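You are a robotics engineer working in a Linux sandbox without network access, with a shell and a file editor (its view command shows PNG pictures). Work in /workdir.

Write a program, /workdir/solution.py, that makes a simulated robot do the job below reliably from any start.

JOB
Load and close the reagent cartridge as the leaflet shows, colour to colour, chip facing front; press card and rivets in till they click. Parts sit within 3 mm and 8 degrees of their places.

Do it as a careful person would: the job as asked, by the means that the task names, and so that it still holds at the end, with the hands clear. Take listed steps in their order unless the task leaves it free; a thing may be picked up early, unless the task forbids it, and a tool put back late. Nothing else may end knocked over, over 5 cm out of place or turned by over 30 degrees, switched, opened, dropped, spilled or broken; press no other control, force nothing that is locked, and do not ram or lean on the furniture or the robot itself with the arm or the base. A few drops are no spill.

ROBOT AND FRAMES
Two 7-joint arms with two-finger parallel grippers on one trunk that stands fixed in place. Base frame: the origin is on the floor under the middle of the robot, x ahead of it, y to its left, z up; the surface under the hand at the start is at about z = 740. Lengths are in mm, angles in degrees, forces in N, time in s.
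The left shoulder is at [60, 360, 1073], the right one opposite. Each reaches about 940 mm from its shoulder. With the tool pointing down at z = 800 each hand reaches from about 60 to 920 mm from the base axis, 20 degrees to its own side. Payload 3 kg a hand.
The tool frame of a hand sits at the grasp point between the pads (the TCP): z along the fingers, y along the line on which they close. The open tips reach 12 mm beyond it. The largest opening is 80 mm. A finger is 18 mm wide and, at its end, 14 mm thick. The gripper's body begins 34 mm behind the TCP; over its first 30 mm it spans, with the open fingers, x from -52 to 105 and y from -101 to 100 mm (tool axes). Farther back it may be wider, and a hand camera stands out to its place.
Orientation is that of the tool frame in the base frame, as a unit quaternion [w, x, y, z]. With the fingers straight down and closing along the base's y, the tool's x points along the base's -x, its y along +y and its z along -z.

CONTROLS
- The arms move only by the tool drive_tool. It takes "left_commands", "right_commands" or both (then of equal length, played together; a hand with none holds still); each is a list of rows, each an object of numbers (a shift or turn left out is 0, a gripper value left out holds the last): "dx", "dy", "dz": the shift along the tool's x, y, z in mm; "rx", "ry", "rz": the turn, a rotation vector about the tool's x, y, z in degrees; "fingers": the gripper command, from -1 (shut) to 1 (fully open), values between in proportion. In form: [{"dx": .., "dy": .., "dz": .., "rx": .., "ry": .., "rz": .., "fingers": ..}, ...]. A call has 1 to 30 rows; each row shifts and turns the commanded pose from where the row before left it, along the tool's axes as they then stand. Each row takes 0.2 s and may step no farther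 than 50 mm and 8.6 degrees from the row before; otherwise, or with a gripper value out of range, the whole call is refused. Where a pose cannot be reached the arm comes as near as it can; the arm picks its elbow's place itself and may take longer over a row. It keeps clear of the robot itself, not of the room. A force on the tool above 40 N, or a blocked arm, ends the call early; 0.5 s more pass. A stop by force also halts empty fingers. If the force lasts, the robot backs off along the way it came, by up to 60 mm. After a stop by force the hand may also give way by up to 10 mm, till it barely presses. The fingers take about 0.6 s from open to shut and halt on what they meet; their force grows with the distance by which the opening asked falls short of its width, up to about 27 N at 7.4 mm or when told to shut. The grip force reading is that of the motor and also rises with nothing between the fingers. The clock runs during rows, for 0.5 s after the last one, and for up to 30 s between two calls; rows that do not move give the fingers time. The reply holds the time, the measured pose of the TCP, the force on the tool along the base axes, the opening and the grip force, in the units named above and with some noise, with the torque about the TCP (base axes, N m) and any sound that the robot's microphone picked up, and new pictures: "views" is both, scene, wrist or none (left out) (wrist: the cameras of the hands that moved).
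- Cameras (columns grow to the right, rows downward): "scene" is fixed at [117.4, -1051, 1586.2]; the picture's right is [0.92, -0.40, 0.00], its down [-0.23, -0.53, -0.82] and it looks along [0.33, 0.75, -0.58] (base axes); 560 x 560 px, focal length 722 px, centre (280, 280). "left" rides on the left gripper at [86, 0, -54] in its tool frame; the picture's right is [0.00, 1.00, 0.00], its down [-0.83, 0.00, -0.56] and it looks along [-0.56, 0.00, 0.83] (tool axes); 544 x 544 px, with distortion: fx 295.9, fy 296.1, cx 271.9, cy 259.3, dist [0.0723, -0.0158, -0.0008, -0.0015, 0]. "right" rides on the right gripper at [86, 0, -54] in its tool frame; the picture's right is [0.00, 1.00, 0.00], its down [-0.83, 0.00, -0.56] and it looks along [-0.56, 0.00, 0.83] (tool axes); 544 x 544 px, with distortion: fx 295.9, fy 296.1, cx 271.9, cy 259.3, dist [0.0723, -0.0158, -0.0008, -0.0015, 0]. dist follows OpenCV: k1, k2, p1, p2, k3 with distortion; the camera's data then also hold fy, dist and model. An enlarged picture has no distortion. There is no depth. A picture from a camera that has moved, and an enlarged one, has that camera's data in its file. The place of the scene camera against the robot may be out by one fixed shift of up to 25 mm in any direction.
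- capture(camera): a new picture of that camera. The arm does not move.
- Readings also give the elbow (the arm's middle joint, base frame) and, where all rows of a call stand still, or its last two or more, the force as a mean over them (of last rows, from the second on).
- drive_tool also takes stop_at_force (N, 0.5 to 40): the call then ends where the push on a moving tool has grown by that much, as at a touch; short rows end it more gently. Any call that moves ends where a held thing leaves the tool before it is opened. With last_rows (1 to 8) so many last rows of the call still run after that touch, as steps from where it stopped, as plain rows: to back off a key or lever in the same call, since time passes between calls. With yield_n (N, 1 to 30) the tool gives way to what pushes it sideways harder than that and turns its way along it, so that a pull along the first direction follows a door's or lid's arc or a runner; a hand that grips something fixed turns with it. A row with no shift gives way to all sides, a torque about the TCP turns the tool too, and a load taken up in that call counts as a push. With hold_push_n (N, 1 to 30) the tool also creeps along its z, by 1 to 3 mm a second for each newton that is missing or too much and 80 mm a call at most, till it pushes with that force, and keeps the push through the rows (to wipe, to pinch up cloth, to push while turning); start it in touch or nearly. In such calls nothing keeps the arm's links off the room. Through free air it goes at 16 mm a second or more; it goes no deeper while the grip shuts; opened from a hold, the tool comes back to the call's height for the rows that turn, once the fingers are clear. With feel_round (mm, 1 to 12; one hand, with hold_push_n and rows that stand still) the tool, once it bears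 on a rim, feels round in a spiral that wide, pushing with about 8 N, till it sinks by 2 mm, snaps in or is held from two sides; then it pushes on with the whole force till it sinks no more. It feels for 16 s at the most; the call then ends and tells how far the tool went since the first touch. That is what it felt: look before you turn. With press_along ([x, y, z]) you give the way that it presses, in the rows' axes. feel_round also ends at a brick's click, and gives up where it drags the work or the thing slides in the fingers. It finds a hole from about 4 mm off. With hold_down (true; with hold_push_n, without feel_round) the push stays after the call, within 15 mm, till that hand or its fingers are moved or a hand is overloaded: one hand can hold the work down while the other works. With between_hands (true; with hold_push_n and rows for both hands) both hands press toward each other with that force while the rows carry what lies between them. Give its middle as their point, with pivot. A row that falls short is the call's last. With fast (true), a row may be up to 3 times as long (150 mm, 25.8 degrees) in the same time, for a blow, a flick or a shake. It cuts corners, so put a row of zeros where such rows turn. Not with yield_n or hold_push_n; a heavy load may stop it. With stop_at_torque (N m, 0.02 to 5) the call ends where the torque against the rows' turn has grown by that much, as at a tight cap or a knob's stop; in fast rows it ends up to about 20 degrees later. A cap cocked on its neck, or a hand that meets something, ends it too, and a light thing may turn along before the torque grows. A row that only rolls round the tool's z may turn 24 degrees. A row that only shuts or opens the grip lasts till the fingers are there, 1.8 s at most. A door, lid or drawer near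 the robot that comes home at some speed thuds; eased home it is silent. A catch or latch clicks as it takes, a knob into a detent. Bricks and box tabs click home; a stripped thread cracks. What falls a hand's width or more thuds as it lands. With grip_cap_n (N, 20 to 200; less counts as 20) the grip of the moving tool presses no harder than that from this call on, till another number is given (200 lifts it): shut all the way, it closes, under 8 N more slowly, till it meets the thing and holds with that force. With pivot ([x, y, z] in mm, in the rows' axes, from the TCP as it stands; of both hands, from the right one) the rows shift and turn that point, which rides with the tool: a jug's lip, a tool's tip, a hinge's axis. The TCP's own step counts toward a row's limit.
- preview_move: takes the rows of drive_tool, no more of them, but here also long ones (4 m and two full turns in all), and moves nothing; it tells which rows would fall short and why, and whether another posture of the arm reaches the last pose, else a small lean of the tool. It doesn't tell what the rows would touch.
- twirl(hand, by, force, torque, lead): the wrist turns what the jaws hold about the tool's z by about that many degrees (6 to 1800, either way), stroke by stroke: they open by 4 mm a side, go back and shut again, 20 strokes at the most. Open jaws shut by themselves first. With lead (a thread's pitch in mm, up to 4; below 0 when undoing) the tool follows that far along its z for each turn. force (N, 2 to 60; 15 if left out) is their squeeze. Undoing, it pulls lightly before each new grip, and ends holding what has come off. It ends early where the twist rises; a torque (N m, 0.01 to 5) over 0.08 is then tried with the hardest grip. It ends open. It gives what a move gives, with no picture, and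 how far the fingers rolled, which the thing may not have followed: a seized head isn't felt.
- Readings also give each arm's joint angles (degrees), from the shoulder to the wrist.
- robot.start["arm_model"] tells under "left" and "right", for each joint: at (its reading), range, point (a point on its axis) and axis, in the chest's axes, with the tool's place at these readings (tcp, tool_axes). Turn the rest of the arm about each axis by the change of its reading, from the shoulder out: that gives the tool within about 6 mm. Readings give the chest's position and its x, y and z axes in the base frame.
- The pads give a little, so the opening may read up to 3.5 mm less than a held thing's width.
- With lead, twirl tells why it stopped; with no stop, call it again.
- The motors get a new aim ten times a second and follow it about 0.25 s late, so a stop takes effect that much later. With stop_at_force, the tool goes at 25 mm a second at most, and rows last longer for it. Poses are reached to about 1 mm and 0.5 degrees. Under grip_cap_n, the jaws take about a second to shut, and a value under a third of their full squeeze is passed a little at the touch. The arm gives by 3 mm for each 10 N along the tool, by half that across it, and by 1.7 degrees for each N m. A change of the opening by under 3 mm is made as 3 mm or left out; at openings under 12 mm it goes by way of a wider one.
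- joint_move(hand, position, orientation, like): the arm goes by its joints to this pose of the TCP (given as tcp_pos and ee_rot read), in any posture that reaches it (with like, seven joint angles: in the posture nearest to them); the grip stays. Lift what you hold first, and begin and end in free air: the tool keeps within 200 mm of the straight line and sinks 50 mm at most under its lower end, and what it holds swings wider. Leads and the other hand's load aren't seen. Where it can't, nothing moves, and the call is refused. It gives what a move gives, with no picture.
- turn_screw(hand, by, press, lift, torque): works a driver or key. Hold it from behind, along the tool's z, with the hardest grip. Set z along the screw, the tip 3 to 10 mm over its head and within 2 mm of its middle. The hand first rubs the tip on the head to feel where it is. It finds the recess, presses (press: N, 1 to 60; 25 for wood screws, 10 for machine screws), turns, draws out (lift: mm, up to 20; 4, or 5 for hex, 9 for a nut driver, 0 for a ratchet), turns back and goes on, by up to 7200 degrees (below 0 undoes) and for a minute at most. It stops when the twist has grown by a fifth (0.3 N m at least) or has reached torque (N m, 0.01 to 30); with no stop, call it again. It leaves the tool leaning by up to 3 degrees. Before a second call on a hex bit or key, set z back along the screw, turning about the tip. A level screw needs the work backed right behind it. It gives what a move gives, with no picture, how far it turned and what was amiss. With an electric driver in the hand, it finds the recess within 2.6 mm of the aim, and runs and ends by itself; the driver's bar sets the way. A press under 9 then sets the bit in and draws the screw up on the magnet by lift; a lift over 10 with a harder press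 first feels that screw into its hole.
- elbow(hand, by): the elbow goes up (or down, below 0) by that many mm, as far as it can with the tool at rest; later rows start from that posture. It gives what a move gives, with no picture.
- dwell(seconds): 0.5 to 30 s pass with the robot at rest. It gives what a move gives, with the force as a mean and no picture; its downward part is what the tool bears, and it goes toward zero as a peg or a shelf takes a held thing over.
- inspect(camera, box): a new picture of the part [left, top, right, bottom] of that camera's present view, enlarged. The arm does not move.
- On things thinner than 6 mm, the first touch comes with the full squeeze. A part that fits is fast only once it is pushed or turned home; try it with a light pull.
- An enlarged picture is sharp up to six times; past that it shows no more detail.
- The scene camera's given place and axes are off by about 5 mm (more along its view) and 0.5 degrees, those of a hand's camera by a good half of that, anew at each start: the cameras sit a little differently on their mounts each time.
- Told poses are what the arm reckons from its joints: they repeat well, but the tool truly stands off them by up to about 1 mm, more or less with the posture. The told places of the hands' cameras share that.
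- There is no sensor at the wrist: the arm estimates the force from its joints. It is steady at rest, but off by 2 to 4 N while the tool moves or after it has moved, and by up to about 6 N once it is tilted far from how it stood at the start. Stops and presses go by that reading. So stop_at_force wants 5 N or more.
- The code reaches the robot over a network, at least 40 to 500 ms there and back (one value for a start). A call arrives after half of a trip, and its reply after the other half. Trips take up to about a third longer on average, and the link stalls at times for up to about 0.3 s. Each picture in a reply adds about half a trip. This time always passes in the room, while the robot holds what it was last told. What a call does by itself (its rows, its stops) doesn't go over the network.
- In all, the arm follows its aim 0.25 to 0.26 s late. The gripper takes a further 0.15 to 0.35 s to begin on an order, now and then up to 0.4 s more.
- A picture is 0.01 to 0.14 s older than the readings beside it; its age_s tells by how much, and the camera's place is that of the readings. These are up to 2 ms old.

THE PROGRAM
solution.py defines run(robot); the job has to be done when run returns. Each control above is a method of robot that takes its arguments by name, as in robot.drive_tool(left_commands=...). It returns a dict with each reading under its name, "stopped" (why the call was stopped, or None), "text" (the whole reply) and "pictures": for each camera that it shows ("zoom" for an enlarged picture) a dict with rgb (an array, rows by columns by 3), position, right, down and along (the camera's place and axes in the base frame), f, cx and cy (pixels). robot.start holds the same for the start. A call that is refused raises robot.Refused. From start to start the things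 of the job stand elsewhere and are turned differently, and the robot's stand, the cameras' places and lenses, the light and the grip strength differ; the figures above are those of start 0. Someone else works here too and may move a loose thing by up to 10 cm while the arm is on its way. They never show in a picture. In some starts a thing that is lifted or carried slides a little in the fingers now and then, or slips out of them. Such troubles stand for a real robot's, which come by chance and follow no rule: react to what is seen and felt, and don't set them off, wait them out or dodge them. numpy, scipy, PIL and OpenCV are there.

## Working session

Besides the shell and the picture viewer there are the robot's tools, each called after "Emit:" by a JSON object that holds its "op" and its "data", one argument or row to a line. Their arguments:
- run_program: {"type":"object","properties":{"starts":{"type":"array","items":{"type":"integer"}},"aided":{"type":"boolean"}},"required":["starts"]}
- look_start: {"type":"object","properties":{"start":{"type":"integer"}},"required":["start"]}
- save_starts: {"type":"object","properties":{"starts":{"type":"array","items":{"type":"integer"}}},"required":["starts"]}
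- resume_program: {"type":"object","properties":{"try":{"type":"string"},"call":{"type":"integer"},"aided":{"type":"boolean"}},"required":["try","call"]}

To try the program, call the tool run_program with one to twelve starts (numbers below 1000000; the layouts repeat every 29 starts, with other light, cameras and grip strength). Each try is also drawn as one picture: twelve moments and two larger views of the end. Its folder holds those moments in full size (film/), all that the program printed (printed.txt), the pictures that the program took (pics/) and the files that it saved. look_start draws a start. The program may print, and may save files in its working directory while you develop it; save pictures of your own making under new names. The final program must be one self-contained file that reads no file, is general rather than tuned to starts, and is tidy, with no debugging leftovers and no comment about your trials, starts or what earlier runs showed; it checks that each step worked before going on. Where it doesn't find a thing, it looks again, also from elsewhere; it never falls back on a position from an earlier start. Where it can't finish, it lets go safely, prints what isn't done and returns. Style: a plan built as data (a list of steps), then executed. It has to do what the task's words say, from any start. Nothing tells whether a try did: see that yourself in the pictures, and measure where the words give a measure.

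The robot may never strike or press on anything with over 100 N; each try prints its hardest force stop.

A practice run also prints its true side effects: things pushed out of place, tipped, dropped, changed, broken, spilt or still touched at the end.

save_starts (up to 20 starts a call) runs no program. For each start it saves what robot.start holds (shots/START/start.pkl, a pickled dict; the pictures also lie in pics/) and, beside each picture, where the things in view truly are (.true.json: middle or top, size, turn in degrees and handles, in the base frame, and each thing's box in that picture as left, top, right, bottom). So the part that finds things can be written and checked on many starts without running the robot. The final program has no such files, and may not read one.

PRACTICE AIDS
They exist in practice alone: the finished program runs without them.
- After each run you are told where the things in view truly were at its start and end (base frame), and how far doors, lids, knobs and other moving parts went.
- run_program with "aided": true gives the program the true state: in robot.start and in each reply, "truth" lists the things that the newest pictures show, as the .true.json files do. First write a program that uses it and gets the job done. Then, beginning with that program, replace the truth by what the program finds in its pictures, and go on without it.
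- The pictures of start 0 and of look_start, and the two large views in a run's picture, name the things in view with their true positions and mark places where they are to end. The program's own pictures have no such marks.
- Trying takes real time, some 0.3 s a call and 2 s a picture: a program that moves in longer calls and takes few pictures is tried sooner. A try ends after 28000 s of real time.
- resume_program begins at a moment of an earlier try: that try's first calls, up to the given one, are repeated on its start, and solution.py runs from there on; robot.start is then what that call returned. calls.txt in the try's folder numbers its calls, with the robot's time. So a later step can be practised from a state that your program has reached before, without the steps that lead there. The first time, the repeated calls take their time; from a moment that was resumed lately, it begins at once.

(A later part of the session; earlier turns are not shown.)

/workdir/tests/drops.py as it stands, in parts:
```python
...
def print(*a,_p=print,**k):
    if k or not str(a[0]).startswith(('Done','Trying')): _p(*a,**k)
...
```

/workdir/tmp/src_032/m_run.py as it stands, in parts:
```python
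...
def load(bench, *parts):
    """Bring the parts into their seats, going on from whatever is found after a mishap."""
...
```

```bash
cd /workdir && cat src/f_bench.py src/g_setup.py src/c_models.py
```

```text
# ---------------------------------------------------------------- getting about

FINGER_SKIN, PALM_SKIN, WRIST_SKIN = skin(FINGER, 4), skin(PALM[:5], 10), skin(PALM[5:], 20)
CRUISE_HEIGHT = TABLE_HEIGHT + 100     # the least for an empty hand
MARGIN = 12                            # kept all round the hand and its load on their way
SLIDE = 6                              # kept below them as well, since a load may slide in the fingers


def hand_skin(opening):
    """Points on the hand in tool axes, and the room that each of them needs."""
    pieces = ([(moved(matrix, FINGER_SKIN), 0.7) for matrix in finger_poses(opening)]
              + [(PALM_SKIN, 4), (WRIST_SKIN, 14)])
    return (np.concatenate([points for points, _ in pieces]),
            np.concatenate([np.full(len(points), float(room)) for points, room in pieces]))


def crowding(points, needs, obstacles, comfort=5.0):
    """For each row of points, how tight it is among the obstacles: 0 with room to spare, inf with too little."""
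    count, width = points.shape[:2]
    tightness, points = np.zeros(count), points.reshape(-1, 3)
    needs = np.broadcast_to(needs, (count, width)).ravel()
    reach = needs + comfort
    depth = points[:, 2] - reach
    places = np.arange(len(points))
    for solid in sorted(obstacles, key=lambda solid: -solid.high[2]):
        places = places[(depth[places] < solid.high[2]) & np.isfinite(tightness)[places // width]]
        near = places
        for axis in (0, 1):
            values = points[near, axis]
            near = near[(values > solid.low[axis] - reach[near]) & (values < solid.high[axis] + reach[near])]
        if len(near):
            room = np.full(count, comfort)
            np.minimum.at(room, near // width, solid.clearance(points[near]) - needs[near])
            tightness += np.where(room < 0, np.inf, (1 - room / comfort) ** 2)
    return tightness


def carried(tools, points):
    """The points as they lie with each of the poses."""
    return points @ tools[:, :3, :3].transpose(0, 2, 1) + tools[:, None, :3, 3]


class Relief:
    """For each place, the height above which there is the margin to all obstacles."""
    CELL, CORNER, SIZE = 4, np.array([-100, -1300]), np.array([350, 650])

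    def __init__(self, obstacles):
        heights = np.zeros(self.SIZE, "f4")
        for solid in obstacles:
            area = tuple(map(slice, self.cells(solid.low), self.cells(solid.high) + 1))
            places = np.moveaxis(np.mgrid[area], 0, -1) * self.CELL + self.CORNER
            heights[area] = np.maximum(heights[area], solid.top(places))
        disc = cv2.getStructuringElement(cv2.MORPH_ELLIPSE, (2 * MARGIN // self.CELL + 1,) * 2)
        self.heights = cv2.dilate(heights, disc) + MARGIN

    def cells(self, points):
        return np.rint((points[..., :2] - self.CORNER) / self.CELL).astype(int).clip(0, self.SIZE - 1)

    def lift(self, points):
        """For each row of points, by how much it has to be raised."""
        cells = self.cells(points)
        return (self.heights[cells[..., 0], cells[..., 1]] - points[..., 2]).max(1)


class Bench:
    """What is known of the work place, and how the hands get about in it."""

    def __init__(self, robot, parts):
        self.robot, self.parts = robot, parts
        self.arms = [Arm(robot, name) for name in ("left", "right")]
        self.hands = list(self.arms)      # the arms that are fit for work
        self.frame = self.leaflet = None  # the poses of the cartridge and the leaflet
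        self.board = None                # that of the mat with its racks, on which the cartridge has some play
        self.move = None                 # the move that was begun last
        self.album = []                  # the pictures of the present search

    def point(self, u, v, w=0.0):
        return moved(self.frame, (u, v, w))

    def local(self, points):
        return moved(inv(self.frame), points)

    def furniture(self):
        if self.frame is None:
            return []
        board = self.frame if self.board is None else self.board
        fixed = [solid.at(board) for solid in (TABLE, MAT, PARTITION, *FIXTURES.solids)] + CARTRIDGE.at(self.frame)
        return fixed + (LEAFLET.at(self.leaflet) if self.leaflet is not None else [])

    def loose(self, *without):
        return [solid for part in self.parts if part.pose is not None and part not in without
                for solid in part.shape.at(self.frame @ part.seat if self.is_seated(part) else part.pose)]

    def obstacles(self, *without):
        return self.furniture() + self.loose(*without)

    def misfit(self, part):
        """How far the part is from its seat: sideways (mm), upward (mm) and in angle."""
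        if part.pose is None:
            return np.full(3, np.inf)
        offset = inv(self.frame @ part.seat) @ part.pose
        away = moved(offset, part.shape.centre) - part.shape.centre
        span = part.kind.symmetry
        twist = (heading(offset[:, 0]) + span / 2) % span - span / 2 if span else 0
        above = (moved(offset, part.shape.corners) - part.shape.corners)[:, 2].max()
        return np.array([norm(away[:2]), above, np.hypot(angle(offset[:3, 2], UP), twist)])

    def is_seated(self, part):
        return bool((abs(self.misfit(part)) < (4.5, 2.8, 6)).all())

    def floor(self, point, solids):
        """The height of what lies under the point, edges aside."""
        below = [solid.high[2] for solid in solids
                 if norm(solid.centre[:2] - point[:2]) < solid.radius and solid.clearance(point * [1, 1, 0]) < -2]
        return max(below, default=0.0)

    def effort(self, arm, tools, obstacles):
        """How awkward each pose is for the arm itself; inf where it cannot take it."""
        _, awkward, forearm = arm.postures(tools)
        return awkward + crowding(forearm, 72.0, obstacles, comfort=40.0)

    def park(self, arm):
        if not arm.parked:
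            self.travel(arm, arm.upright([470, 780 * np.sign(arm.shoulder[1]), 1020], arm.roll(arm.aim)), alone=False)
            arm.parked = True

    def free_route(self, arm, target, load):
        """A way to above the target that stays clear of everything.

        A load goes slowly, and where it would not fall far or out of reach.
        """
        obstacles = self.obstacles()
        relief, direct = Relief(obstacles), arm.route(target, 24 if len(load) else 40)
        points = np.r_[hand_skin(arm.width)[0][::2], load]
        if not len(load):
            direct[:, 2, 3] = np.maximum(direct[:, 2, 3], CRUISE_HEIGHT)
        steps = np.arange(len(direct))
        kept = [0, -1] if len(load) else steps
        slopes = 12 * np.maximum(abs(steps - steps[:, None]) - 0.5, 0)
        routes = []
        for swerves in itertools.product((0, -30, 30, -60, 60, -100, -150) if len(load) else (0, -70, -150), repeat=2):
            tools = direct.copy()
            tools[:, 0, 3] += np.interp(steps / steps[-1], (0, 0.25, 0.75, 1), (0, *swerves, 0))
            tools = arm.drawn_in(tools)
            lifts = relief.lift(carried(tools, points)) + SLIDE
            lifts[kept] = np.maximum(lifts[kept], 0)
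            tools[:, 2, 3] = (tools[:, 2, 3] + lifts - slopes).max(1)
            astray = np.maximum(abs(self.local(tools[:, :3, 3])[:, 1] + 90) - 110, 0).mean() if len(load) else 0
            cost = tools[:, 2, 3].mean() + 0.06 * np.abs(swerves).sum() + 0.4 * astray
            routes += [(cost + lift, raised(tools, lift)) for lift in (0, 40, 100, 200)]
        for cost, tools in sorted(routes, key=lambda route: route[0]):
            if cost < CRUISE_HEIGHT + 450 and np.isfinite(crowding(arm.postures(tools)[2], 70.0, obstacles)).all():
                return tools
        raise Trouble(f"the {arm.name} hand finds no free way")

    def travel(self, arm, target, load=np.zeros((0, 3)), alone=True):
        """Bring the tool to the pose from above, with the load (points in tool axes) clear of everything."""
        if alone:
            self.park(self.arms[arm is self.arms[0]])
        for again in (False, True):
            if again or not len(load):
                arm.unwind(max(arm.aim[2, 3] - 10, CRUISE_HEIGHT + 40))
            first, *onward = self.free_route(arm, target, load)
            arm.drive(first, *[None] * int(first[2, 3] - arm.aim[2, 3] > 3), *onward, None, target, None, step=48)
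            if arm.stopped:
                raise Trouble(f"a move was {arm.stopped.split(';')[0]}")
            if arm.is_at(target):
                return
        raise Trouble(f"the {arm.name} hand cannot reach its place")

    def viewpoint(self, arm, target, distance, roll, slant):
        """The pose with the fingers down from which the camera sees the target at that slant from above."""
        ahead = arm.mount[:3, 3] + distance * turn("y", -slant)[:3, 2]
        tool = arm.upright(target, roll)
        return tool @ shift(*-ahead)

    def look(self, target, radius, roll=0.0, distance=250.0, slant=20.0, arm=None):
        """A picture of the target from above, the hand turned by about that much."""
        obstacles, choices = self.obstacles(), []
        for candidate in [arm] if arm else self.hands:
            offsets = np.array(list(itertools.product((0, 20, -20, 45, -45), (0, 50, 110), (0, 43 - slant))))
            tools = np.array([self.viewpoint(candidate, target, distance + farther, roll + aside, slant + lower)
                              for aside, farther, lower in offsets])
            points, needs = hand_skin(80)
            costs = (self.effort(candidate, tools, obstacles) + crowding(carried(tools, points), needs + 15, obstacles)
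                     + abs(offsets) @ [0.04, 0.01, 0.06] + 0.7 * candidate.parked)
            choices.append((costs.min(), candidate, tools[costs.argmin()]))
        cost, arm, tool = min(choices, key=lambda choice: choice[0])
        if not np.isfinite(cost):
            raise Trouble("no hand can look there")
        self.travel(arm, tool)
        return arm.picture(target, radius)


# ---------------------------------------------------------------- finding the cartridge and the leaflet

def chroma(rgb):
    """The colour apart from its brightness: about 1 long where it is vivid."""
    rgb = np.asarray(rgb, "f4")
    mean = rgb.mean(-1, keepdims=True)
    colour = (rgb - mean) / (mean + 30)
    return colour / np.hypot(norm(colour, axis=-1, keepdims=True), 0.25)


def match_rings(picture):
    """Where the eight colour rings fit the picture best: how well (about 0.7 if they are there), and the pose."""
    cell, middle = 2.0, np.array([54.0, 0.0, WELL_TOP])
    height = TABLE_HEIGHT + MAT_THICKNESS + WELL_TOP
    plane = np.stack(np.meshgrid(np.arange(300, 1100, cell), np.arange(-800, 800, cell), [height]), -1)[:, :, 0]
    colours = chroma(sample(picture.rgb, picture.project(plane)[0])) * picture.shows(plane)[..., None]
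    colours -= cv2.blur(colours, (41, 41))
    best = (0.0, None)
    for yaw in range(-135, -44, 3):
        stencil = np.zeros((81, 81, 3), "f4")
        for colour, well in WELLS.items():
            centre = moved(turn("z", yaw), [*well, WELL_TOP] - middle)[:2] / cell + 40
            cv2.circle(stencil, np.rint(centre).astype(int).tolist(), 5, chroma(RING_COLOURS[colour]).tolist(), 3)
        scores = cv2.matchTemplate(colours.astype("f4"), stencil, cv2.TM_CCORR) / (stencil ** 2).sum()
        row, column = np.unravel_index(scores.argmax(), scores.shape)
        if scores[row, column] > best[0]:
            best = scores[row, column], pose(plane[row + 40, column + 40]) @ turn("z", yaw) @ shift(*-middle)
    return best


def find_cartridge(bench, pictures):
    """The cartridge's rough pose, from where the hands stand or else from further places along the table."""
    score, frame = max(map(match_rings, pictures), key=lambda match: match[0])
    for x, y in itertools.product((560, 680), (-200, 150, -500, 450)):
        if score < 0.42:
            score, frame = match_rings(bench.look(np.array([x, y, TABLE_HEIGHT + 60]), 400, distance=380))
    if score < 0.42:
        raise Trouble("the cartridge is nowhere to be seen")
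    return frame


def calibrate(arm, shape, frame, views, pads):
    """Fit the way the camera sits on the hand to a picture of the pads and views of a shape near that pose.

    Gives the shape's pose and the share of the edges that agree with it.
    """
    starts = [frame @ shift(u, v) @ turn("z", yaw) for u, v, yaw in itertools.product((-8, 0, 8), (-8, 0, 8), (-1, 1))]
    singles = [max((fit(shape, start, [view], spread([9, 9, 5], [0.4, 0.4, 3]), reaches=(7, 4, 2, 1), slack=0.01)
                    for start in starts), key=lambda single: single.quality).pose for view in views]
    frame, count = singles[0], 12 + 3 * len(views)
    total = np.r_[np.zeros(12), np.ravel([single[:3, 3] - frame[:3, 3] for single in singles])]
    total[2] = frame[2, 3] - TABLE_HEIGHT - MAT_THICKNESS
    frame = pose(frame[:3, 3]) @ turn("z", heading(frame[:3, 0]))
    information = np.eye(count) / 0.4 ** 2
    information[:6, :6], information[6:12, 6:12] = spread([30, 30, 1], [0.1, 0.1, 5]), spread([4] * 3, [0.4] * 3)
    for reach in (3, 2.5, 2, 1.5, 1, 0.6):
        pieces = []
        for index, picture in enumerate(views + [pads] * (reach <= 2)):
            if picture is not pads:
                drift = slice(12 + 3 * index, 15 + 3 * index)
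                points, normals, _ = picture.outline(shape, shift(*total[drift]) @ frame, [])
                rows = np.zeros((len(points), count))
                rows[:, :3] = rows[:, drift] = normals
                rows[:, 3:6] = np.cross(points - frame[:3, 3], normals)
            else:
                sides = [PAD.outline(picture.tool @ matrix, picture.eye) for matrix in finger_poses(picture.opening)]
                points, normals, _ = map(np.concatenate, zip(*sides))
                rows = np.zeros((len(points), count))
            axes = picture.camera[:3, :3]
            rows[:, 6:12] = -np.c_[normals @ axes, np.cross(points - picture.eye, normals) @ axes]
            pieces.append((rows, *picture.find_edges(points, normals, reach)))
        rows, offsets, clear = map(np.concatenate, zip(*pieces))
        tolerance = 0.15 + reach / 8
        change = robust_solve(rows, offsets, clear, tolerance, information, -information @ total)
        frame, total = nudged(frame, change[:6], frame[:3, 3]), total + change
        arm.correction = arm.correction @ nudged(np.eye(4), change[6:12], np.zeros(3))
    return frame, float(np.mean(clear * np.exp(-0.5 * ((rows @ change - offsets) / tolerance) ** 2)))


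def find_leaflet(bench, pictures):
    """The leaflet's pose: where its lower rim is brightest against what lies around it. None if it is not seen."""
    rim = np.array([(x, 0, 0, -1) for x in range(-200, 201, 20)]
                   + [(211.5 * side, z, side, 0) for side in (-1, 1) for z in range(20, 160, 15)], float)
    sides = [moved(turn("x", -30), np.insert(rim[:, :2] + step * rim[:, 2:], 1, 0, axis=1)) for step in (-9, 9)]
    places = itertools.product(range(-250, 251, 12), range(88, 260, 7), range(-24, 25, 3))
    poses = np.array([bench.frame @ shift(u, v, -MAT_THICKNESS) @ turn("z", yaw) for u, v, yaw in places])
    inside, outside = (carried(poses, points) for points in sides)
    contrast, views = np.zeros((2, *inside.shape[:2]))
    for picture in pictures:
        if picture.shows(inside[::50]).any():
            grey = cv2.blur(picture.tones.mean(2), (5, 5))
            light, dark = (sample(grey, picture.project(points)[0]) for points in (inside, outside))
            seen = picture.shows(inside) & picture.shows(outside)
            contrast += seen * np.clip((light - dark) / 70, -0.3, 1)
            views += seen
    scores = (contrast / (views + 0.5)).mean(1)
    if scores.max() > 0.2:
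        prior = spread([15, 15, 0.5], [0.1, 0.1, 3])
        return fit(LEAFLET, poses[scores.argmax()], pictures, prior, reaches=(12, 6, 3), slack=1,
                   pivot=np.zeros(3)).pose
    return None


def calibrate_arm(bench, arm):
    """Learn how the arm's camera sits, on the cartridge or else on the rack at its side; gives the pictures."""
    arm.set_opening(50)
    arm.drive(None, None)
    pads = arm.picture(arm.pose[:3, 3], 48)
    arm.set_opening(80)
    rack = (-245, -150, 16) if arm.name == "left" else (245, -75, 20)
    for shape, middle, swing in ((CARTRIDGE, (0, 0, 40), 80), (CARTRIDGE, (0, 0, 40), 55), (FIXTURES, rack, 70)):
        views = []
        for roll in (0, -swing, swing):
            with suppress(Trouble):
                views.append(bench.look(bench.point(*middle), 140, roll, arm=arm))
                if shape is CARTRIDGE and not bench.hands and len(views) == 1:
                    score, frame = match_rings(views[0])
                    bench.frame = frame if score > 0.42 else bench.frame
        if len(views) == 3:
            arm.correction = np.eye(4)
            frame, agreement = calibrate(arm, shape, bench.frame, views, pads)
            if agreement > 0.65:
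                if not bench.hands:
                    bench.frame = frame
                arm.frame = frame if shape is CARTRIDGE else bench.frame
                bench.hands.append(arm)
                return views
    return []


def set_up(bench):
    """Find the cartridge and the leaflet, and fit the hands' cameras."""
    pictures = [Picture(bench.robot.start["pictures"][arm.name], arm) for arm in bench.arms]
    bench.frame = find_cartridge(bench, pictures)
    bench.leaflet = bench.frame @ shift(0, 90, -MAT_THICKNESS)
    bench.hands = []
    for arm in sorted(bench.arms, key=lambda arm: norm(arm.shoulder - bench.frame[:3, 3])):
        pictures += calibrate_arm(bench, arm)
    if not bench.hands:
        raise Trouble("the cartridge does not show clearly in the hands' cameras")
    bench.album = pictures


# ---------------------------------------------------------------- what there is
# Bench axes: from the middle of the cartridge's underside to the right, to the back and up.

TABLE_HEIGHT = 740.0
MAT_THICKNESS = 8.0
WELL_TOP = 35.2
POST_TOP = 64.3
WELLS = {colour: (12 + 28 * column, row)
         for row, colours in ((27, "red orange yellow green"), (-27, "blue purple pink brown"))
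         for column, colour in enumerate(colours.split())}
BAYS = {"teal": (-94, 14), "black": (-60, 14), "cream": (-26, 14)}
SOCKET = (-88, -36)
SLOT = (-42, -38)
POSTS = {"front left": (-121, -40), "back left": (-121, 40), "front right": (121, -28), "back right": (121, 28)}
VIAL_HOLES = [(182 + 42 * column, row) for row in (-96, -54) for column in range(4)]
RIVET_HOLES = [(-185 - 40 * column, -170) for column in range(4)]
TUBE_STAND = (-180, -95)
CARD_STAND = (-265, -95)
RING_COLOURS = {"red": (215, 75, 70), "orange": (230, 140, 80), "yellow": (225, 200, 80), "green": (80, 190, 110),
                "blue": (80, 135, 215), "purple": (155, 110, 210), "pink": (230, 140, 180), "brown": (160, 110, 70)}

BORES = Shape([], [ring(*post, POST_TOP, 3.25) for post in POSTS.values()])
CARTRIDGE = Shape(
    [block((-130, 130), (-50, 50), (0, 4)),
     block((-4, 112), (-47, 47), (0, 35)),
     block((-111, -9), (-22, 45), (0, 35)),
     block((-60, -24), (-43, -33), (0, 32.5)),
     turned([(9, 0), (9, 35)], None, *SOCKET),
     *[turned([(7.5, 0), (7.5, 60)], None, *post) for post in POSTS.values()],
     *[turned([(5.2, 60), (5.2, POST_TOP)], None, *post) for post in POSTS.values()]],
    [*[ring(*well, WELL_TOP, 13) for well in WELLS.values()],
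     *BORES.marks, ring(*SOCKET, 35, 5.8, hole=True)])

TABLE = block((-900, 900), (-275, 450), (-40, -MAT_THICKNESS))
MAT = block((-340, 340), (-224, 80), (-MAT_THICKNESS, 0))
PARTITION = block((-900, 900), (420, 450), (0, 450))
FIXTURES = Shape(
    [block((160, 330), (-118, -32), (0, 20)),
     block((-326, -164), (-191, -149), (0, 17)),
     block((-194, -166), (-109, -81), (0, 16)),
     block((-284, -246), (-101, -89), (0, 10)),
     *[block((u - 16, u + 16), (v - 16, v + 16), (0, 8)) for u in (-121, 121) for v in (-41, 41)],
     block((-620, -400), (130, 330), (-8, 40))],
    [*[ring(*hole, 20, 8.3, hole=True) for hole in VIAL_HOLES],
     *[ring(*hole, 17, 3.25, hole=True) for hole in RIVET_HOLES]])

LEAFLET = Shape([block((-211.5, 211.5), (0, 3), (0, 303), "light").at(turn("x", -30))], spacing=8)

VIAL = Shape([turned([(6, 0), (8, 3), (8, 42)], "light"), turned([(9, 42), (9, 54), (8, 55)], "vivid")],
             [ring(0, 0, 55, 4.5)])
TANK = Shape([block((-14, 14), (-28, 28), (0, 43), "light", 1.5), block((-14, 14), (-28, 28), (43, 55), "any", 1.5)],
             [ring(0, 0, 55, 8)], spacing=3)
TUBE = Shape([turned([(4, 0), (5.5, 2.5), (5.5, 34.5)], "any"), turned([(6.6, 34.5), (6.6, 44), (6, 45)], "light")],
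             [ring(0, 0, 45, 3.3)], spacing=1.5)
CARD = Shape([block((-14.9, 14.9), (-2, 2), (0, 36), "green", 0.8)],
             [stroke((x, -1.5, 35.8), (x, 1.5, 35.8), (x / 50, 0, 0), 4) for x in (-14.7, 14.7)])
CHIP_AND_PADS = [*itertools.product((-3, 0, 3), [-2], (25.5, 27.5, 29.5)), *[(x, -2, 14.5) for x in range(-10, 11, 5)]]
RIVET = Shape([turned([(1.8, 0), (3, 3), (3, 13)], "dark"), turned([(8.4, 13), (8.4, 23), (7, 25)], "dark")],
              [ring(0, 0, 25, 7)], spacing=1.2)
COVER = Shape([block((-130, 130), (-50, 50), (0, 4), "light"), block((-7.5, 44.5), (-7, 7), (4, 24))],
              [*[ring(*well, 4, 6.5, hole=True) for well in WELLS.values()],
               *[ring(*bay, 4, 11, hole=True) for bay in BAYS.values()],
               *[ring(*post, 4, 5.8, hole=True) for post in POSTS.values()],
               ring(*SOCKET, 4, 5, hole=True)], spacing=6)

# The hand, in tool axes. A finger is given from its pad's face outward.
FINGER = [block((-9, 9), (0, 14), (-6, 12)), block((-9, 9), (8, 18), (-12, -6)),
          block((-10, 10), (8, 22), (-18, -12)), block((-11, 11), (4, 25), (-34, -18))]
PALM = [block((-18, 18), (-101, 101), (-50, -34)), block((-26, 26), (-101, 101), (-110, -50)),
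        block((-52, -26), (-16, 16), (-82, -45)), block((26, 87), (-13, 13), (-100, -70)),
        block((-12, 14), (-13, 13), (-30, 0)).at(shift(85, 0, -57) @ turn("y", -34)),
        turned([(46, -295), (46, -110)]), block((-30, 30), (-100, 100), (-165, -110))]
PAD = Shape([], [stroke((8.8, 9.3, -3), (8.8, 9.3, 8), (1, 0, 0), 12),
                 stroke((8.8, 2, -5.65), (8.8, 8, -5.65), (1, 0, 0)),
                 stroke((-6, 8.2, -5.65), (6, 8.2, -5.65), (0, 0, -1), 12),
                 stroke((-8.8, 2, -5.65), (-8.8, 7, -5.65), (0, 0, -1))])


def finger_poses(opening):
    return [np.diag([1.0, side, 1, 1]) @ shift(y=opening / 2) for side in (1, -1)]


def fingers(tool, opening):
    """The parts of the hand that its own camera sees."""
    return [solid.at(tool @ matrix) for matrix in finger_poses(opening) for solid in FINGER] + [PALM[0].at(tool)]
```

```bash
cd /workdir && cat > tmp/cmp.py <<'E'
import pickle,numpy as np
O=pickle.load(open('tmp/regress_old.pkl','rb'));N=pickle.load(open('tmp/regress_new.pkl','rb'))
print(len(O),len(N),sum(v[3] for v in O.values()),sum(v[3] for v in N.values()))
same=0
for k in O:
    if k not in N: continue
    o,n=O[k][0],N[k][0]
    diff=[(a,b) for a,b in zip(o,n) if (a[1] is None)!=(b[1] is None) or (a[1] is not None and np.linalg.norm(np.subtract(a[1],b[1]))>4)]
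    if diff: print(k,diff,'truth',sorted(N[k][2])[:5],'rej',N[k][1][:3])
    else: same+=1
print(same)
print([ (k,v[1]) for k,v in N.items() if v[1]][:30])
E
python3 tmp/cmp.py; cat dev/replay.py
```

```text
219 219 467.0692358016968 469.4107418060303
('030_start41', 507) [(('back left rivet', None, False), ('back left rivet', [-124.0, -49.0, 21.0], True))] truth [('push rivet', (-441.0, 57.0, 1.0)), ('push rivet', (-271.0, -34.0, 9.0)), ('white pooled library tube', (-133.0, -95.0, 6.0))] rej []
('031_start70', 480) [(('chip card', None, False), ('chip card', [-141.0, -138.0, 4.0], True))] truth [('green chip card', (-143.0, -138.0, 6.0))] rej []
('031_start70', 512) [(('chip card', None, False), ('chip card', [-130.0, -142.0, 4.0], True))] truth [('cartridge cover', (-8.0, -143.0, 11.0)), ('green chip card', (-131.0, -142.0, 6.0))] rej []
('031_start70', 543) [(('chip card', None, False), ('chip card', [-137.0, -138.0, 4.0], True))] truth [('green chip card', (-138.0, -138.0, 6.0))] rej []
('031_start70', 605) [(('chip card', None, False), ('chip card', [-143.0, -135.0, 4.0], True))] truth [('green chip card', (-145.0, -135.0, 6.0))] rej []
('031_start70', 636) [(('chip card', None, False), ('chip card', [-138.0, -136.0, 4.0], True))] truth [('green chip card', (-139.0, -136.0, 6.0))] rej []
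213
[(('030_start41', 535), [(3, 0.63, [334.0, -22.0, -1.0]), (3, 0.53, [334.0, -10.0, -2.0]), (3, 0.57, [335.0, 59.0, -2.0])]), (('030_start61', 194), [(2, 0.55, [255.0, 68.0, 8.0])]), (('030_start61', 486), [(3, 0.65, [-86.0, -13.0, 41.0])]), (('030_start61', 520), [(4, 0.59, [-41.0, -49.0, 5.0])]), (('030_start61', 608), [(4, 0.5, [-44.0, -49.0, 5.0])]), (('030_start66', 109), [(1, 0.51, [-75.0, -60.0, 8.0])]), (('031_start115', 546), [(5, 0.54, [135.0, -45.0, 3.0])]), (('031_start70', 353), [(4, 0.53, [-29.0, 23.0, 57.0]), (4, 0.54, [-25.0, 22.0, 59.0])]), (('031_start77', 416), [(0, 0.61, [-144.0, 27.0, 12.0])]), (('031_start77', 428), [(3, 0.58, [-85.0, -12.0, 37.0])])]
exec(open('/workdir/dev/lib.py').read())
from PIL import Image
def replay(run):
    s=int(run.split('start')[1]); b=Bench(start_of(s if os.path.exists(f'/workdir/shots/{s}') else s%29),make_parts()); L,R=b.arms
    def P(n,arm,w=80):
        f=glob.glob(f'{run}/pics/{n:03d}_zoom.png')[0]; d=json.load(open(f[:-3]+'json')); d['rgb']=np.array(Image.open(f).convert('RGB')); arm.width=w
        return Picture(d,arm)
    ns=sorted(int(os.path.basename(f).split('_')[0]) for f in glob.glob(run+'/pics/*_zoom.png'))
    cache='/workdir/tmp/rc_'+os.path.basename(run)+'.pkl'
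    if not os.path.exists(cache):
        A,B=(R,L) if P(ns[4],R).tool[1,3]>0 else (L,R)
        F=match_rings(P(ns[1],A))[1]
        A.frame,a=calibrate(A,CARTRIDGE,F,[P(n,A) for n in ns[1:4]],P(ns[0],A,50))
        B.frame,c=calibrate(B,CARTRIDGE,A.frame,[P(n,B) for n in ns[5:8]],P(ns[4],B,50))
        pickle.dump((A.frame,L.frame,R.frame,L.correction,R.correction,A.name,(a,c)),open(cache,'wb'))
    b.frame,L.frame,R.frame,L.correction,R.correction,first,b.agree=pickle.load(open(cache,'rb'))
    b.hands=[L,R] if first=='left' else [R,L]; b.board=b.frame
    return b,P,ns
def survey_pics(b,P,ns):
    "the 24 survey pictures; the arm is told by the roll"
    out=[]
    for n in ns[8:32]:
        a=min(b.arms,key=lambda a:min(abs(abs(a.roll(P(n,a).tool))-55-k)+abs(k)/10 for k in (0,20,-20)))
        out.append(P(n,a))
    return out
def all_surveys():
    runs={}
    for d in sorted(glob.glob('/workdir/runs/*')):
        r=os.path.basename(d)
        if os.path.exists(d+'/finds.pkl') and os.path.getsize(d+'/finds.pkl')>1e5 or r[:3] in ('032','033'): runs[int(r.split('start')[1])]=r
    return [runs[k] for k in sorted(runs)]
def survey_of(r):
    if os.path.exists(f'/workdir/runs/{r}/finds.pkl'):
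        e=pickle.load(open(f'/workdir/runs/{r}/finds.pkl','rb')); return bench_of(r,e),[repic(q) for q in e['pics']]
    b,P,ns=replay('/workdir/runs/'+r); pics=survey_pics(b,P,ns)
    b.board=fit(FIXTURES,b.frame,pics,spread([2,2,.1],[.02,.02,.6]),pivot=np.zeros(3)).pose
    b.leaflet=find_leaflet(b,pics)
    return b,pics
```

```bash
cd /workdir && cat src/e_vision.py src/d_arm.py
```

```text
# ---------------------------------------------------------------- pictures

def camera_pose(data):
    axes = np.transpose([data["right"], data["down"], data["along"]])
    return pose(data["position"], Rotation.from_matrix(axes).as_matrix())


def sample(image, pixels):
    pixels = pixels.astype("f4")
    return cv2.remap(image, pixels[..., 0], pixels[..., 1], cv2.INTER_LINEAR, borderMode=cv2.BORDER_REPLICATE)


class Picture:
    """A picture without distortion, and where it was taken from."""

    def __init__(self, data, arm=None):
        self.arm, self.told, self.rgb = arm, camera_pose(data), data["rgb"]
        self.f, self.middle = data["f"], np.array([data["cx"], data["cy"]])
        if np.any(data.get("dist", 0)):
            lens = np.array([[self.f, 0, data["cx"]], [0, data["fy"], data["cy"]], [0, 0, 1]])
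            self.rgb = cv2.undistort(self.rgb, lens, np.array(data["dist"]))
        self.size = np.array(self.rgb.shape[1::-1])
        self.tool = self.told @ inv(arm.mount) if arm else None
        self.opening = arm.width if arm else None
        self.fingers = fingers(self.tool, arm.width) if arm else []

    @property
    def camera(self):
        return self.told @ self.arm.correction if self.arm else self.told

    @property
    def eye(self):
        return self.camera[:3, 3]

    def project(self, points):
        """Pixels of points, and how many pixels a millimetre covers there."""
        local = (points - self.eye) @ self.camera[:3, :3]
        scale = self.f / np.maximum(local[..., 2], 1e-3)
        return local[..., :2] * scale[..., None] + self.middle, scale

    def shows(self, points, border=3):
        pixels = self.project(points)[0]
        return ((pixels > border) & (pixels < self.size - 1 - border)).all(-1)

    @cached_property
    def tones(self):
        """The picture with its dark parts spread out."""
        return cv2.GaussianBlur(np.sqrt(self.rgb.astype("f4") + 12) * 16, (0, 0), 0.8)

    @cached_property
    def greens(self):
        """By how much each pixel is more green than red or blue."""
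        return cv2.blur(self.rgb[..., 1].astype("f4") - self.rgb[..., ::2].max(2), (3, 3))

    @cached_property
    def grain(self):
        """The change of tone from pixel to pixel where there is no edge."""
        tones = self.tones[::3]
        return 0.25 + float(np.median(norm(tones[:, 2:] - tones[:, :-2], axis=2))) / 2

    def find_edges(self, points, normals, reach, green=False, glare=False):
        """How far each edge lies from its point along the normal (mm), and how clear it is (0 to 1).

        The outline is first shifted as a whole, so that a point does not settle on a neighbouring edge.
        At the points that are marked as green, only an edge at which green ends counts, unless glare hides the green.
        """
        if not len(points):
            return np.zeros((2, 0))
        pixels, scales = self.project(points)
        scale = float(np.median(scales))
        across = normals @ self.camera[:3, :2]
        stretch = norm(across, axis=1) / scales
        across = unit(across)
        stride = max(0.5, scale / 12)
        count = int(np.ceil(max(reach * scale, 2) / stride))
        steps = np.arange(-count - 3, count + 4)
        lines = pixels[:, None] + stride * steps[:, None] * across[:, None]
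        along = across[:, None, ::-1] * [1, -1] * max(1, 0.35 * scale)
        before, middle, after = (sample(self.tones, lines + side * along) for side in (-1, 0, 1))
        profile = (before + middle + after) / 3
        slope = norm(profile[:, 4:] - profile[:, :-4], axis=2) / (4 * stride)
        slant = norm(after - before, axis=2)[:, 2:-2] / (2 * max(1, 0.35 * scale))
        peaks = (slope[:, 1:-1] >= slope[:, 2:]) & (slope[:, 1:-1] > slope[:, :-2])
        sharp = np.maximum(slope - 0.7 * slant - np.percentile(slope, 10, axis=1)[:, None] * (count > 8), 0)[:, 1:-1]
        clear = sharp ** 2 / (sharp ** 2 + (1.5 * self.grain) ** 2)
        if np.any(green):
            inside, outside = (np.maximum(sample(self.greens, lines[:, 3:-3] + side * scale * across[:, None]), least)
                               for side, least in ((-1.5, 8 * glare), (1.5, 0)))
            clear[green] *= np.clip((inside - 1.5 * outside) / 4, 0, 1)[green]
        merit = peaks * clear * (1 + 0.15 * np.log1p(sharp / self.grain))

        rows = np.arange(len(points))
        blurred = cv2.GaussianBlur(merit.astype("f4"), (0, 1), max(1.0, count / 6), borderType=cv2.BORDER_CONSTANT)
        grid = np.linspace(-count, count, 15)
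        shifts = np.array([(x, y) for x in grid for y in grid if x * x + y * y <= count ** 2])
        places = np.rint(across @ shifts.T).astype(int).clip(-count, count)
        votes = blurred[rows[:, None], places + count].sum(0) * (1 - 0.2 * (shifts ** 2).sum(1) / count ** 2)
        window = np.exp(-0.5 * ((steps[3:-3] - places[:, [votes.argmax()]]) / max(2.0, count / 3)) ** 2)
        best = (merit * window).argmax(1)
        left, top, right = (slope[rows, best + side] for side in (0, 1, 2))
        fine = np.clip(0.5 * (left - right) / np.minimum(left - 2 * top + right, -1e-6), -0.5, 0.5)
        return (best - count + fine) * stride * stretch, (peaks * clear)[rows, best]

    def sees(self, points, others):
        """Whether each point is in the picture, and hidden neither by the solids nor by the hand."""
        seen = self.shows(points)
        seen[seen] = ~hidden(points[seen], self.eye, others + self.fingers)
        return seen

    def outline(self, shape, matrix, others):
        """The part of a shape's outline that this picture can show."""
        points, normals, owners = shape.outline(matrix, self.eye)
        seen = self.sees(points, others)
        return points[seen], normals[seen], owners[seen]


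def robust_solve(rows, offsets, weights, tolerances, information, pull):
    """Least squares with a prior, in which stray edges count little."""
    change = np.zeros(rows.shape[1])
    for slack in (6, 3, 1.5, 1, 1):
        misfit = (rows @ change - offsets) / (slack * tolerances)
        weight = weights / (1 + misfit ** 2) ** 2 / (2 * tolerances) ** 2
        change = np.linalg.solve(rows.T @ (weight[:, None] * rows) + information, rows.T @ (weight * offsets) + pull)
    return change


def pose_change(start, end, pivot):
    """The small shift and turn that take the start to the end, about a point that rides with them."""
    turned_by = np.radians(rotation_vector(end[:3, :3] @ start[:3, :3].T))
    return np.r_[moved(end, pivot) - moved(start, pivot), turned_by]


def spread(shifts, turns, axes=np.eye(3)):
    """The information matrix of a pose that is known to so many mm along and degrees about the axes."""
    both = np.kron(np.eye(2), axes)
    return both @ np.diag(np.r_[shifts, np.radians(turns)] ** -2.0) @ both.T


@dataclass
class Fit:
    """A fitted pose; for each picture, the share of the outline that it can show and the share of that found."""
    pose: np.ndarray
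    shown: np.ndarray
    found: np.ndarray
    evidence: float      # outline points that were found, less those that were missed

    @property
    def quality(self):
        return float(self.found @ self.shown / (self.shown.sum() + 0.1))


def fit(shape, guess, pictures, prior, others=(), reaches=(4, 2, 1, 0.6), slack=0.4, pivot=None, anchor=None,
        glare=False):
    """Lay a shape on the edges of the pictures. Each picture may be out of place by about slack."""
    pivot = shape.centre if pivot is None else pivot
    anchor = guess if anchor is None else anchor
    current, drifts = guess, np.zeros((len(pictures), 3))
    information = np.eye(6 + drifts.size) / slack ** 2
    information[:6, :6] = prior
    shown, found = np.zeros((2, len(pictures)))
    green = [index for index, solid in enumerate(shape.solids) if solid.paint == "green"]
    for reach in reaches:
        centre, pieces = moved(current, pivot), []
        shown[:] = found[:] = 0
        for index, picture in enumerate(pictures):
            points, normals, owners = picture.outline(shape, shift(*drifts[index]) @ current, list(others))
            if len(points) < 6:
                continue
            offsets, clear = picture.find_edges(points, normals, reach, np.isin(owners, green), glare)
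            rows = np.zeros((len(points), len(information)))
            rows[:, :3] = rows[:, 6 + 3 * index:9 + 3 * index] = normals
            rows[:, 3:6] = np.cross(points - centre, normals)
            tolerance = np.hypot(0.2 + reach / 8, 0.4 / picture.project(centre)[1])
            pieces.append((rows, offsets, clear, np.full(len(points), tolerance), np.full(len(points), index)))
        if not pieces:
            break
        rows, offsets, clear, tolerances, source = map(np.concatenate, zip(*pieces))
        pull = -information @ np.r_[pose_change(anchor, current, pivot), drifts.ravel()]
        change = robust_solve(rows, offsets, clear, tolerances, information, pull)
        current, drifts = nudged(current, change[:6], centre), drifts + change[6:].reshape(-1, 3)
        agreement = clear * np.exp(-0.5 * ((rows @ change - offsets) / tolerances) ** 2)
        shown = np.bincount(source, minlength=len(pictures)).astype(float)
        found = np.bincount(source, agreement, len(pictures)) / np.maximum(shown, 1)
    whole = [max(len(shape.outline(current, picture.eye)[0]), 1) for picture in pictures]
    return Fit(current, shown / whole, found, float(shown @ (found - 0.4)))


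# ---------------------------------------------------------------- arms

ROW_KEYS = ("dx", "dy", "dz", "rx", "ry", "rz", "fingers")
GRIP_FORCE = 20.0        # N; the parts are of thin plastic


def tool_heading(tool):
    """The hand's turn about the upright, 0 with the camera toward the robot."""
    return np.degrees(np.arctan2(-tool[..., 0, 1], tool[..., 1, 1]))


def line(start, end, step):
    """Poses from the start to the end, each within one row of the one before."""
    distance, turned_by = gap(start, end)
    count = int(max(distance / step, turned_by / 8.4)) + 1
    return [between(start, end, (index + 1) / count) for index in range(count)]


class Arm:
    """One arm with its gripper and camera."""

    def __init__(self, robot, name):
        self.robot, self.name = robot, name
        start, model = robot.start, robot.start["arm_model"][name]
        chest = pose(start["chest position"], np.transpose(start["chest axes"]))
        self.joint_points = moved(chest, model["point"])
        self.joint_axes = unit(np.array(model["axis"]) @ chest[:3, :3].T)
        self.zero_joints, self.limits = np.array(model["at"]), np.array(model["range"]).T
        self.zero_tool = chest @ pose(model["tcp"], Rotation.from_matrix(np.transpose(model["tool_axes"])).as_matrix())
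        self.shoulder = self.joint_points[0]
        self.heard_click = False         # since it was last cleared
        self.read(start)
        self.aim, self.opening = self.pose, 80.0
        self.mount = inv(pose(self.pose[:3, 3], self.zero_tool[:3, :3])) @ camera_pose(start["pictures"][name])
        self.lens = start["pictures"][name]
        self.correction = np.eye(4)      # of the camera's told pose, in its own axes
        self.frame = None                # the cartridge's pose as this arm reckons it
        self.parked = False

    def read(self, reply):
        w, x, y, z = reply[f"{self.name}_ee_rot"]
        self.pose = pose(reply[f"{self.name}_tcp_pos"], Rotation.from_quat([x, y, z, w]).as_matrix())
        self.width = reply[f"{self.name}_grip_width"]
        self.joints = np.array(reply[f"{self.name}_joint angles"])
        self.stopped, self.clock = reply.get("stopped"), reply["clock"]
        self.heard_click |= "snap" in str(reply.get("heard"))

    @property
    def is_loaded(self):
        return self.opening == 0 and self.width > 1.5 and "left the tool" not in str(self.stopped)

    def is_at(self, target):
        distance, turned_by = gap(self.pose, target)
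        return distance < 4 and turned_by < 2

    def kinematics(self, joints):
        """For rows of joint angles: the tool's poses, and a point and the direction of each joint's axis."""
        axes, origin = np.tile(np.eye(3), (len(joints), 1, 1)), 0
        points, directions = [], []
        for point, axis, turns in zip(self.joint_points, self.joint_axes, np.radians(joints - self.zero_joints).T):
            points.append(origin + axes @ point)
            directions.append(axes @ axis)
            cross, turns = np.cross(np.eye(3), axis), turns[:, None, None]
            axes = axes @ (np.eye(3) + np.sin(turns) * cross + (1 - np.cos(turns)) * (cross @ cross))
            origin = points[-1] - axes @ point
        links = np.tile(np.eye(4), (len(joints), 1, 1))
        links[:, :3, :3], links[:, :3, 3] = axes, origin
        return links @ self.zero_tool, np.stack(points, 1), np.stack(directions, 1)

    def bearing(self, tools):
        """The direction of the tool as seen from the shoulder."""
        return heading((tools[..., :3, 3] - self.shoulder).T)

    def roll(self, tools):
        """The last joint's angle if the tool pointed down."""
        middle = self.limits[:, 6].mean()
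        roll = np.sign(self.joint_axes[6, 2]) * (tool_heading(tools) - self.bearing(tools))
        return (roll - middle + 180) % 360 - 180 + middle

    def upright(self, position, roll):
        """The pose with the fingers straight down and the last joint at that angle, or near its limit."""
        roll = np.clip(roll, *(self.limits[:, 6] + [8, -8]))
        turned_by = self.bearing(pose(position)) + np.sign(self.joint_axes[6, 2]) * roll
        return pose(position) @ turn("z", turned_by) @ FINGERS_DOWN

    def route(self, target, step):
        """Poses, a row apart, that lead to the target, with the fingers down for any long way or turn."""
        first, last = self.roll(self.aim), self.roll(target)
        first += 360 * np.round((self.joints[6] - first) / 360)
        distance, turned_by = gap(self.aim, target)
        corners = [self.aim, target]
        if distance > 150 or turned_by > 40 or abs(last - first) > 60:
            count = 2 + int(abs(last - first) / 60)
            places = np.linspace(self.aim[:3, 3], target[:3, 3], count)
            corners[1:1] = map(self.upright, places, np.linspace(first, last, count))
        return np.array([self.aim] + [tool for a, b in zip(corners, corners[1:]) for tool in line(a, b, step)])

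    def drawn_in(self, tools):
        """The poses, drawn toward the shoulder by as much as they would overstretch the arm."""
        elbow, wrist = self.joint_points[3:5]
        longest = norm(elbow - self.shoulder) + norm(wrist - elbow) - 6
        *aside, back = moved(inv(self.zero_tool), wrist)
        way = tools[:, :3, 3] + back * tools[:, :3, 2] - self.shoulder
        length = np.hypot((way * tools[:, :3, 2]).sum(1), norm(np.cross(way, tools[:, :3, 2]), axis=1) - norm(aside))
        tools = tools.copy()
        tools[:, :2, 3] -= 1.1 * np.maximum(length - longest, 0)[:, None] * unit(way[:, :2])
        return tools

    def postures(self, tools):
        """For each pose: the joint angles, how awkward they are (inf: out of reach), and points of the forearm."""
        joints = np.tile([0.0, 25, 0, 110, 0, 45, 0], (len(tools), 1))
        joints[:, 0] = self.bearing(tools) * np.sign(self.joint_axes[0, 2])
        joints[:, 6] = self.roll(tools)
        low, high = self.limits
        for _ in range(22):
            reached, points, directions = self.kinematics(joints)
            shifts = (tools[:, :3, 3] - reached[:, :3, 3]) / 300
            turns = np.cross(reached[:, :3, :3], tools[:, :3, :3], axis=1).sum(2) / 2
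            error = np.c_[shifts, turns]
            size = norm(error, axis=1)
            error *= np.minimum(1, 0.3 / (size + 1e-9))[:, None]
            columns = np.concatenate([np.cross(directions, reached[:, None, :3, 3] - points) / 300, directions], 2)
            ease = np.radians(np.maximum(low + 25 - joints, 0) - np.maximum(joints - high + 25, 0)) * 0.3
            ease[:, 2] -= 0.04 * np.radians(joints[:, 2])
            wanted = error - np.einsum("nji,nj->ni", columns, ease)
            gram = columns.transpose(0, 2, 1) @ columns + 2e-3 * np.eye(6)
            joints = joints + np.degrees(ease + (columns @ np.linalg.solve(gram, wanted[..., None]))[..., 0])
            joints = np.clip(joints, low, high)
        room = np.minimum(joints - low, high - joints)
        room[:, 3] = np.minimum(room[:, 3] + 5, joints[:, 3] - 36)
        awkward = (np.maximum(1 - room / 35, 0) ** 2).sum(1) * 3 + (joints[:, 2] / 70) ** 2
        awkward[(size > 0.01) | (room.min(1) < 6)] = np.inf
        shares = np.linspace(0, 1, 6)[None, :, None]
        return joints, awkward, points[:, 4:5] * (1 - shares) + points[:, 3:4] * shares

    def call(self, rows, **options):
        """Play rows. The robot's own aim drifts from the one kept here, so that is drawn toward the reading."""
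        for first in range(0, len(rows), 30):
            self.read(self.robot.drive_tool(**{f"{self.name}_commands": rows[first:first + 30]}, **options))
            if self.stopped:
                break
        distance, turned_by = gap(self.aim, self.pose)
        astray = self.stopped or distance > 1.5 or turned_by > 1
        self.aim = between(self.aim, self.pose, 1 if astray else 0.4)
        self.parked = False

    def drive(self, *targets, step=40.0, **options):
        """Go along straight lines through the poses; None is a short pause."""
        rows = []
        for target in targets:
            for onward in [self.aim] if target is None else line(self.aim, target, step):
                change, self.aim = inv(self.aim) @ onward, onward
                numbers = [*change[:3, 3], *rotation_vector(change[:3, :3]), self.opening / 40 - 1]
                rows.append(dict(zip(ROW_KEYS, map(float, numbers))))
        self.call(rows, **options)

    def feel(self, target, force=8.0, step=4.0):
        """Go slowly to the pose, or till something is touched; tells how far short the tool stayed."""
        self.drive(target, step=step, stop_at_force=force)
        return gap(self.pose, target)[0]

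    def pushing(self, force):
        """The options of a call that pushes straight down, whichever way the tool leans."""
        return {"hold_push_n": float(force), "press_along": (-self.pose[2, :3]).tolist()}

    def press(self, force, rows=6, **options):
        self.call([{}] * rows, **self.pushing(force), **options)
        self.aim = self.pose

    def rise(self, height):
        """Go straight up to that height. The first step is long: after a push the robot's aim lies deep."""
        for _ in range(3):
            if height - self.pose[2, 3] > 3:
                self.drive(raised(self.aim, height - self.aim[2, 3]), step=49)

    def set_opening(self, opening):
        self.opening = float(np.clip(opening, 0, 80))
        self.call([{"fingers": self.opening / 40 - 1}], grip_cap_n=GRIP_FORCE)

    def jump(self, target, joints):
        """Go by the joints to the pose, in about that posture; tells whether the robot found a way."""
        x, y, z, w = Rotation.from_matrix(target[:3, :3]).as_quat().tolist()
        try:
            self.read(self.robot.joint_move(hand=self.name, position=target[:3, 3].tolist(),
                                            orientation=[w, x, y, z], like=joints.tolist()))
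        except self.robot.Refused:
            return False
        self.aim, self.parked = self.pose, False
        return True

    def unwind(self, height):
        """Straight moves can wind the shoulder's joints up against each other; undo that, staying above that height.

        If it cannot be done on the spot, the upper arm is first stood nearly upright, where those joints turn freely.
        """
        joints = self.postures(self.aim[None])[0][0]
        if abs(joints - self.joints)[:3].max() < 50:
            return
        sag = self.pose[2, 3] - self.kinematics(np.linspace(self.joints, joints, 9))[0][:, 2, 3].min()
        self.rise(height + np.clip(sag, 0, 50) + 10)
        if not self.jump(self.aim, self.postures(self.aim[None])[0][0]):
            for twist in np.linspace(np.clip(self.joints[0], -135, 135), 0, 4):
                joints = np.array([twist, np.copysign(10, self.joints[1]), -twist, 120, 0, 60, self.joints[6]])
                self.jump(self.kinematics(joints[None])[0][0], joints)

    def picture(self, target=None, radius=None):
        """A picture of the ball of that radius about the target, or of all that the camera sees."""
        size = self.lens["rgb"].shape[0]
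        half, middle = size / 2, np.full(2, size / 2)
        if target is not None:
            point = moved(inv(self.pose @ self.mount @ self.correction), target)
            flat = point[:2] / point[2]
            half = np.clip(self.lens["f"] * radius * norm(point) / point[2] ** 2, size / 12, size / 2)
            middle = (flat * (1 + self.lens["dist"][0] * (flat @ flat)) * self.lens["f"]
                      + [self.lens["cx"], self.lens["cy"]])
        side = 2 * int(half)
        left, top = np.clip(middle - side / 2, 0, size - side).astype(int).tolist()
        reply = self.robot.inspect(camera=self.name, box=[left, top, left + side, top + side])
        return Picture(reply["pictures"]["zoom"], self)
```

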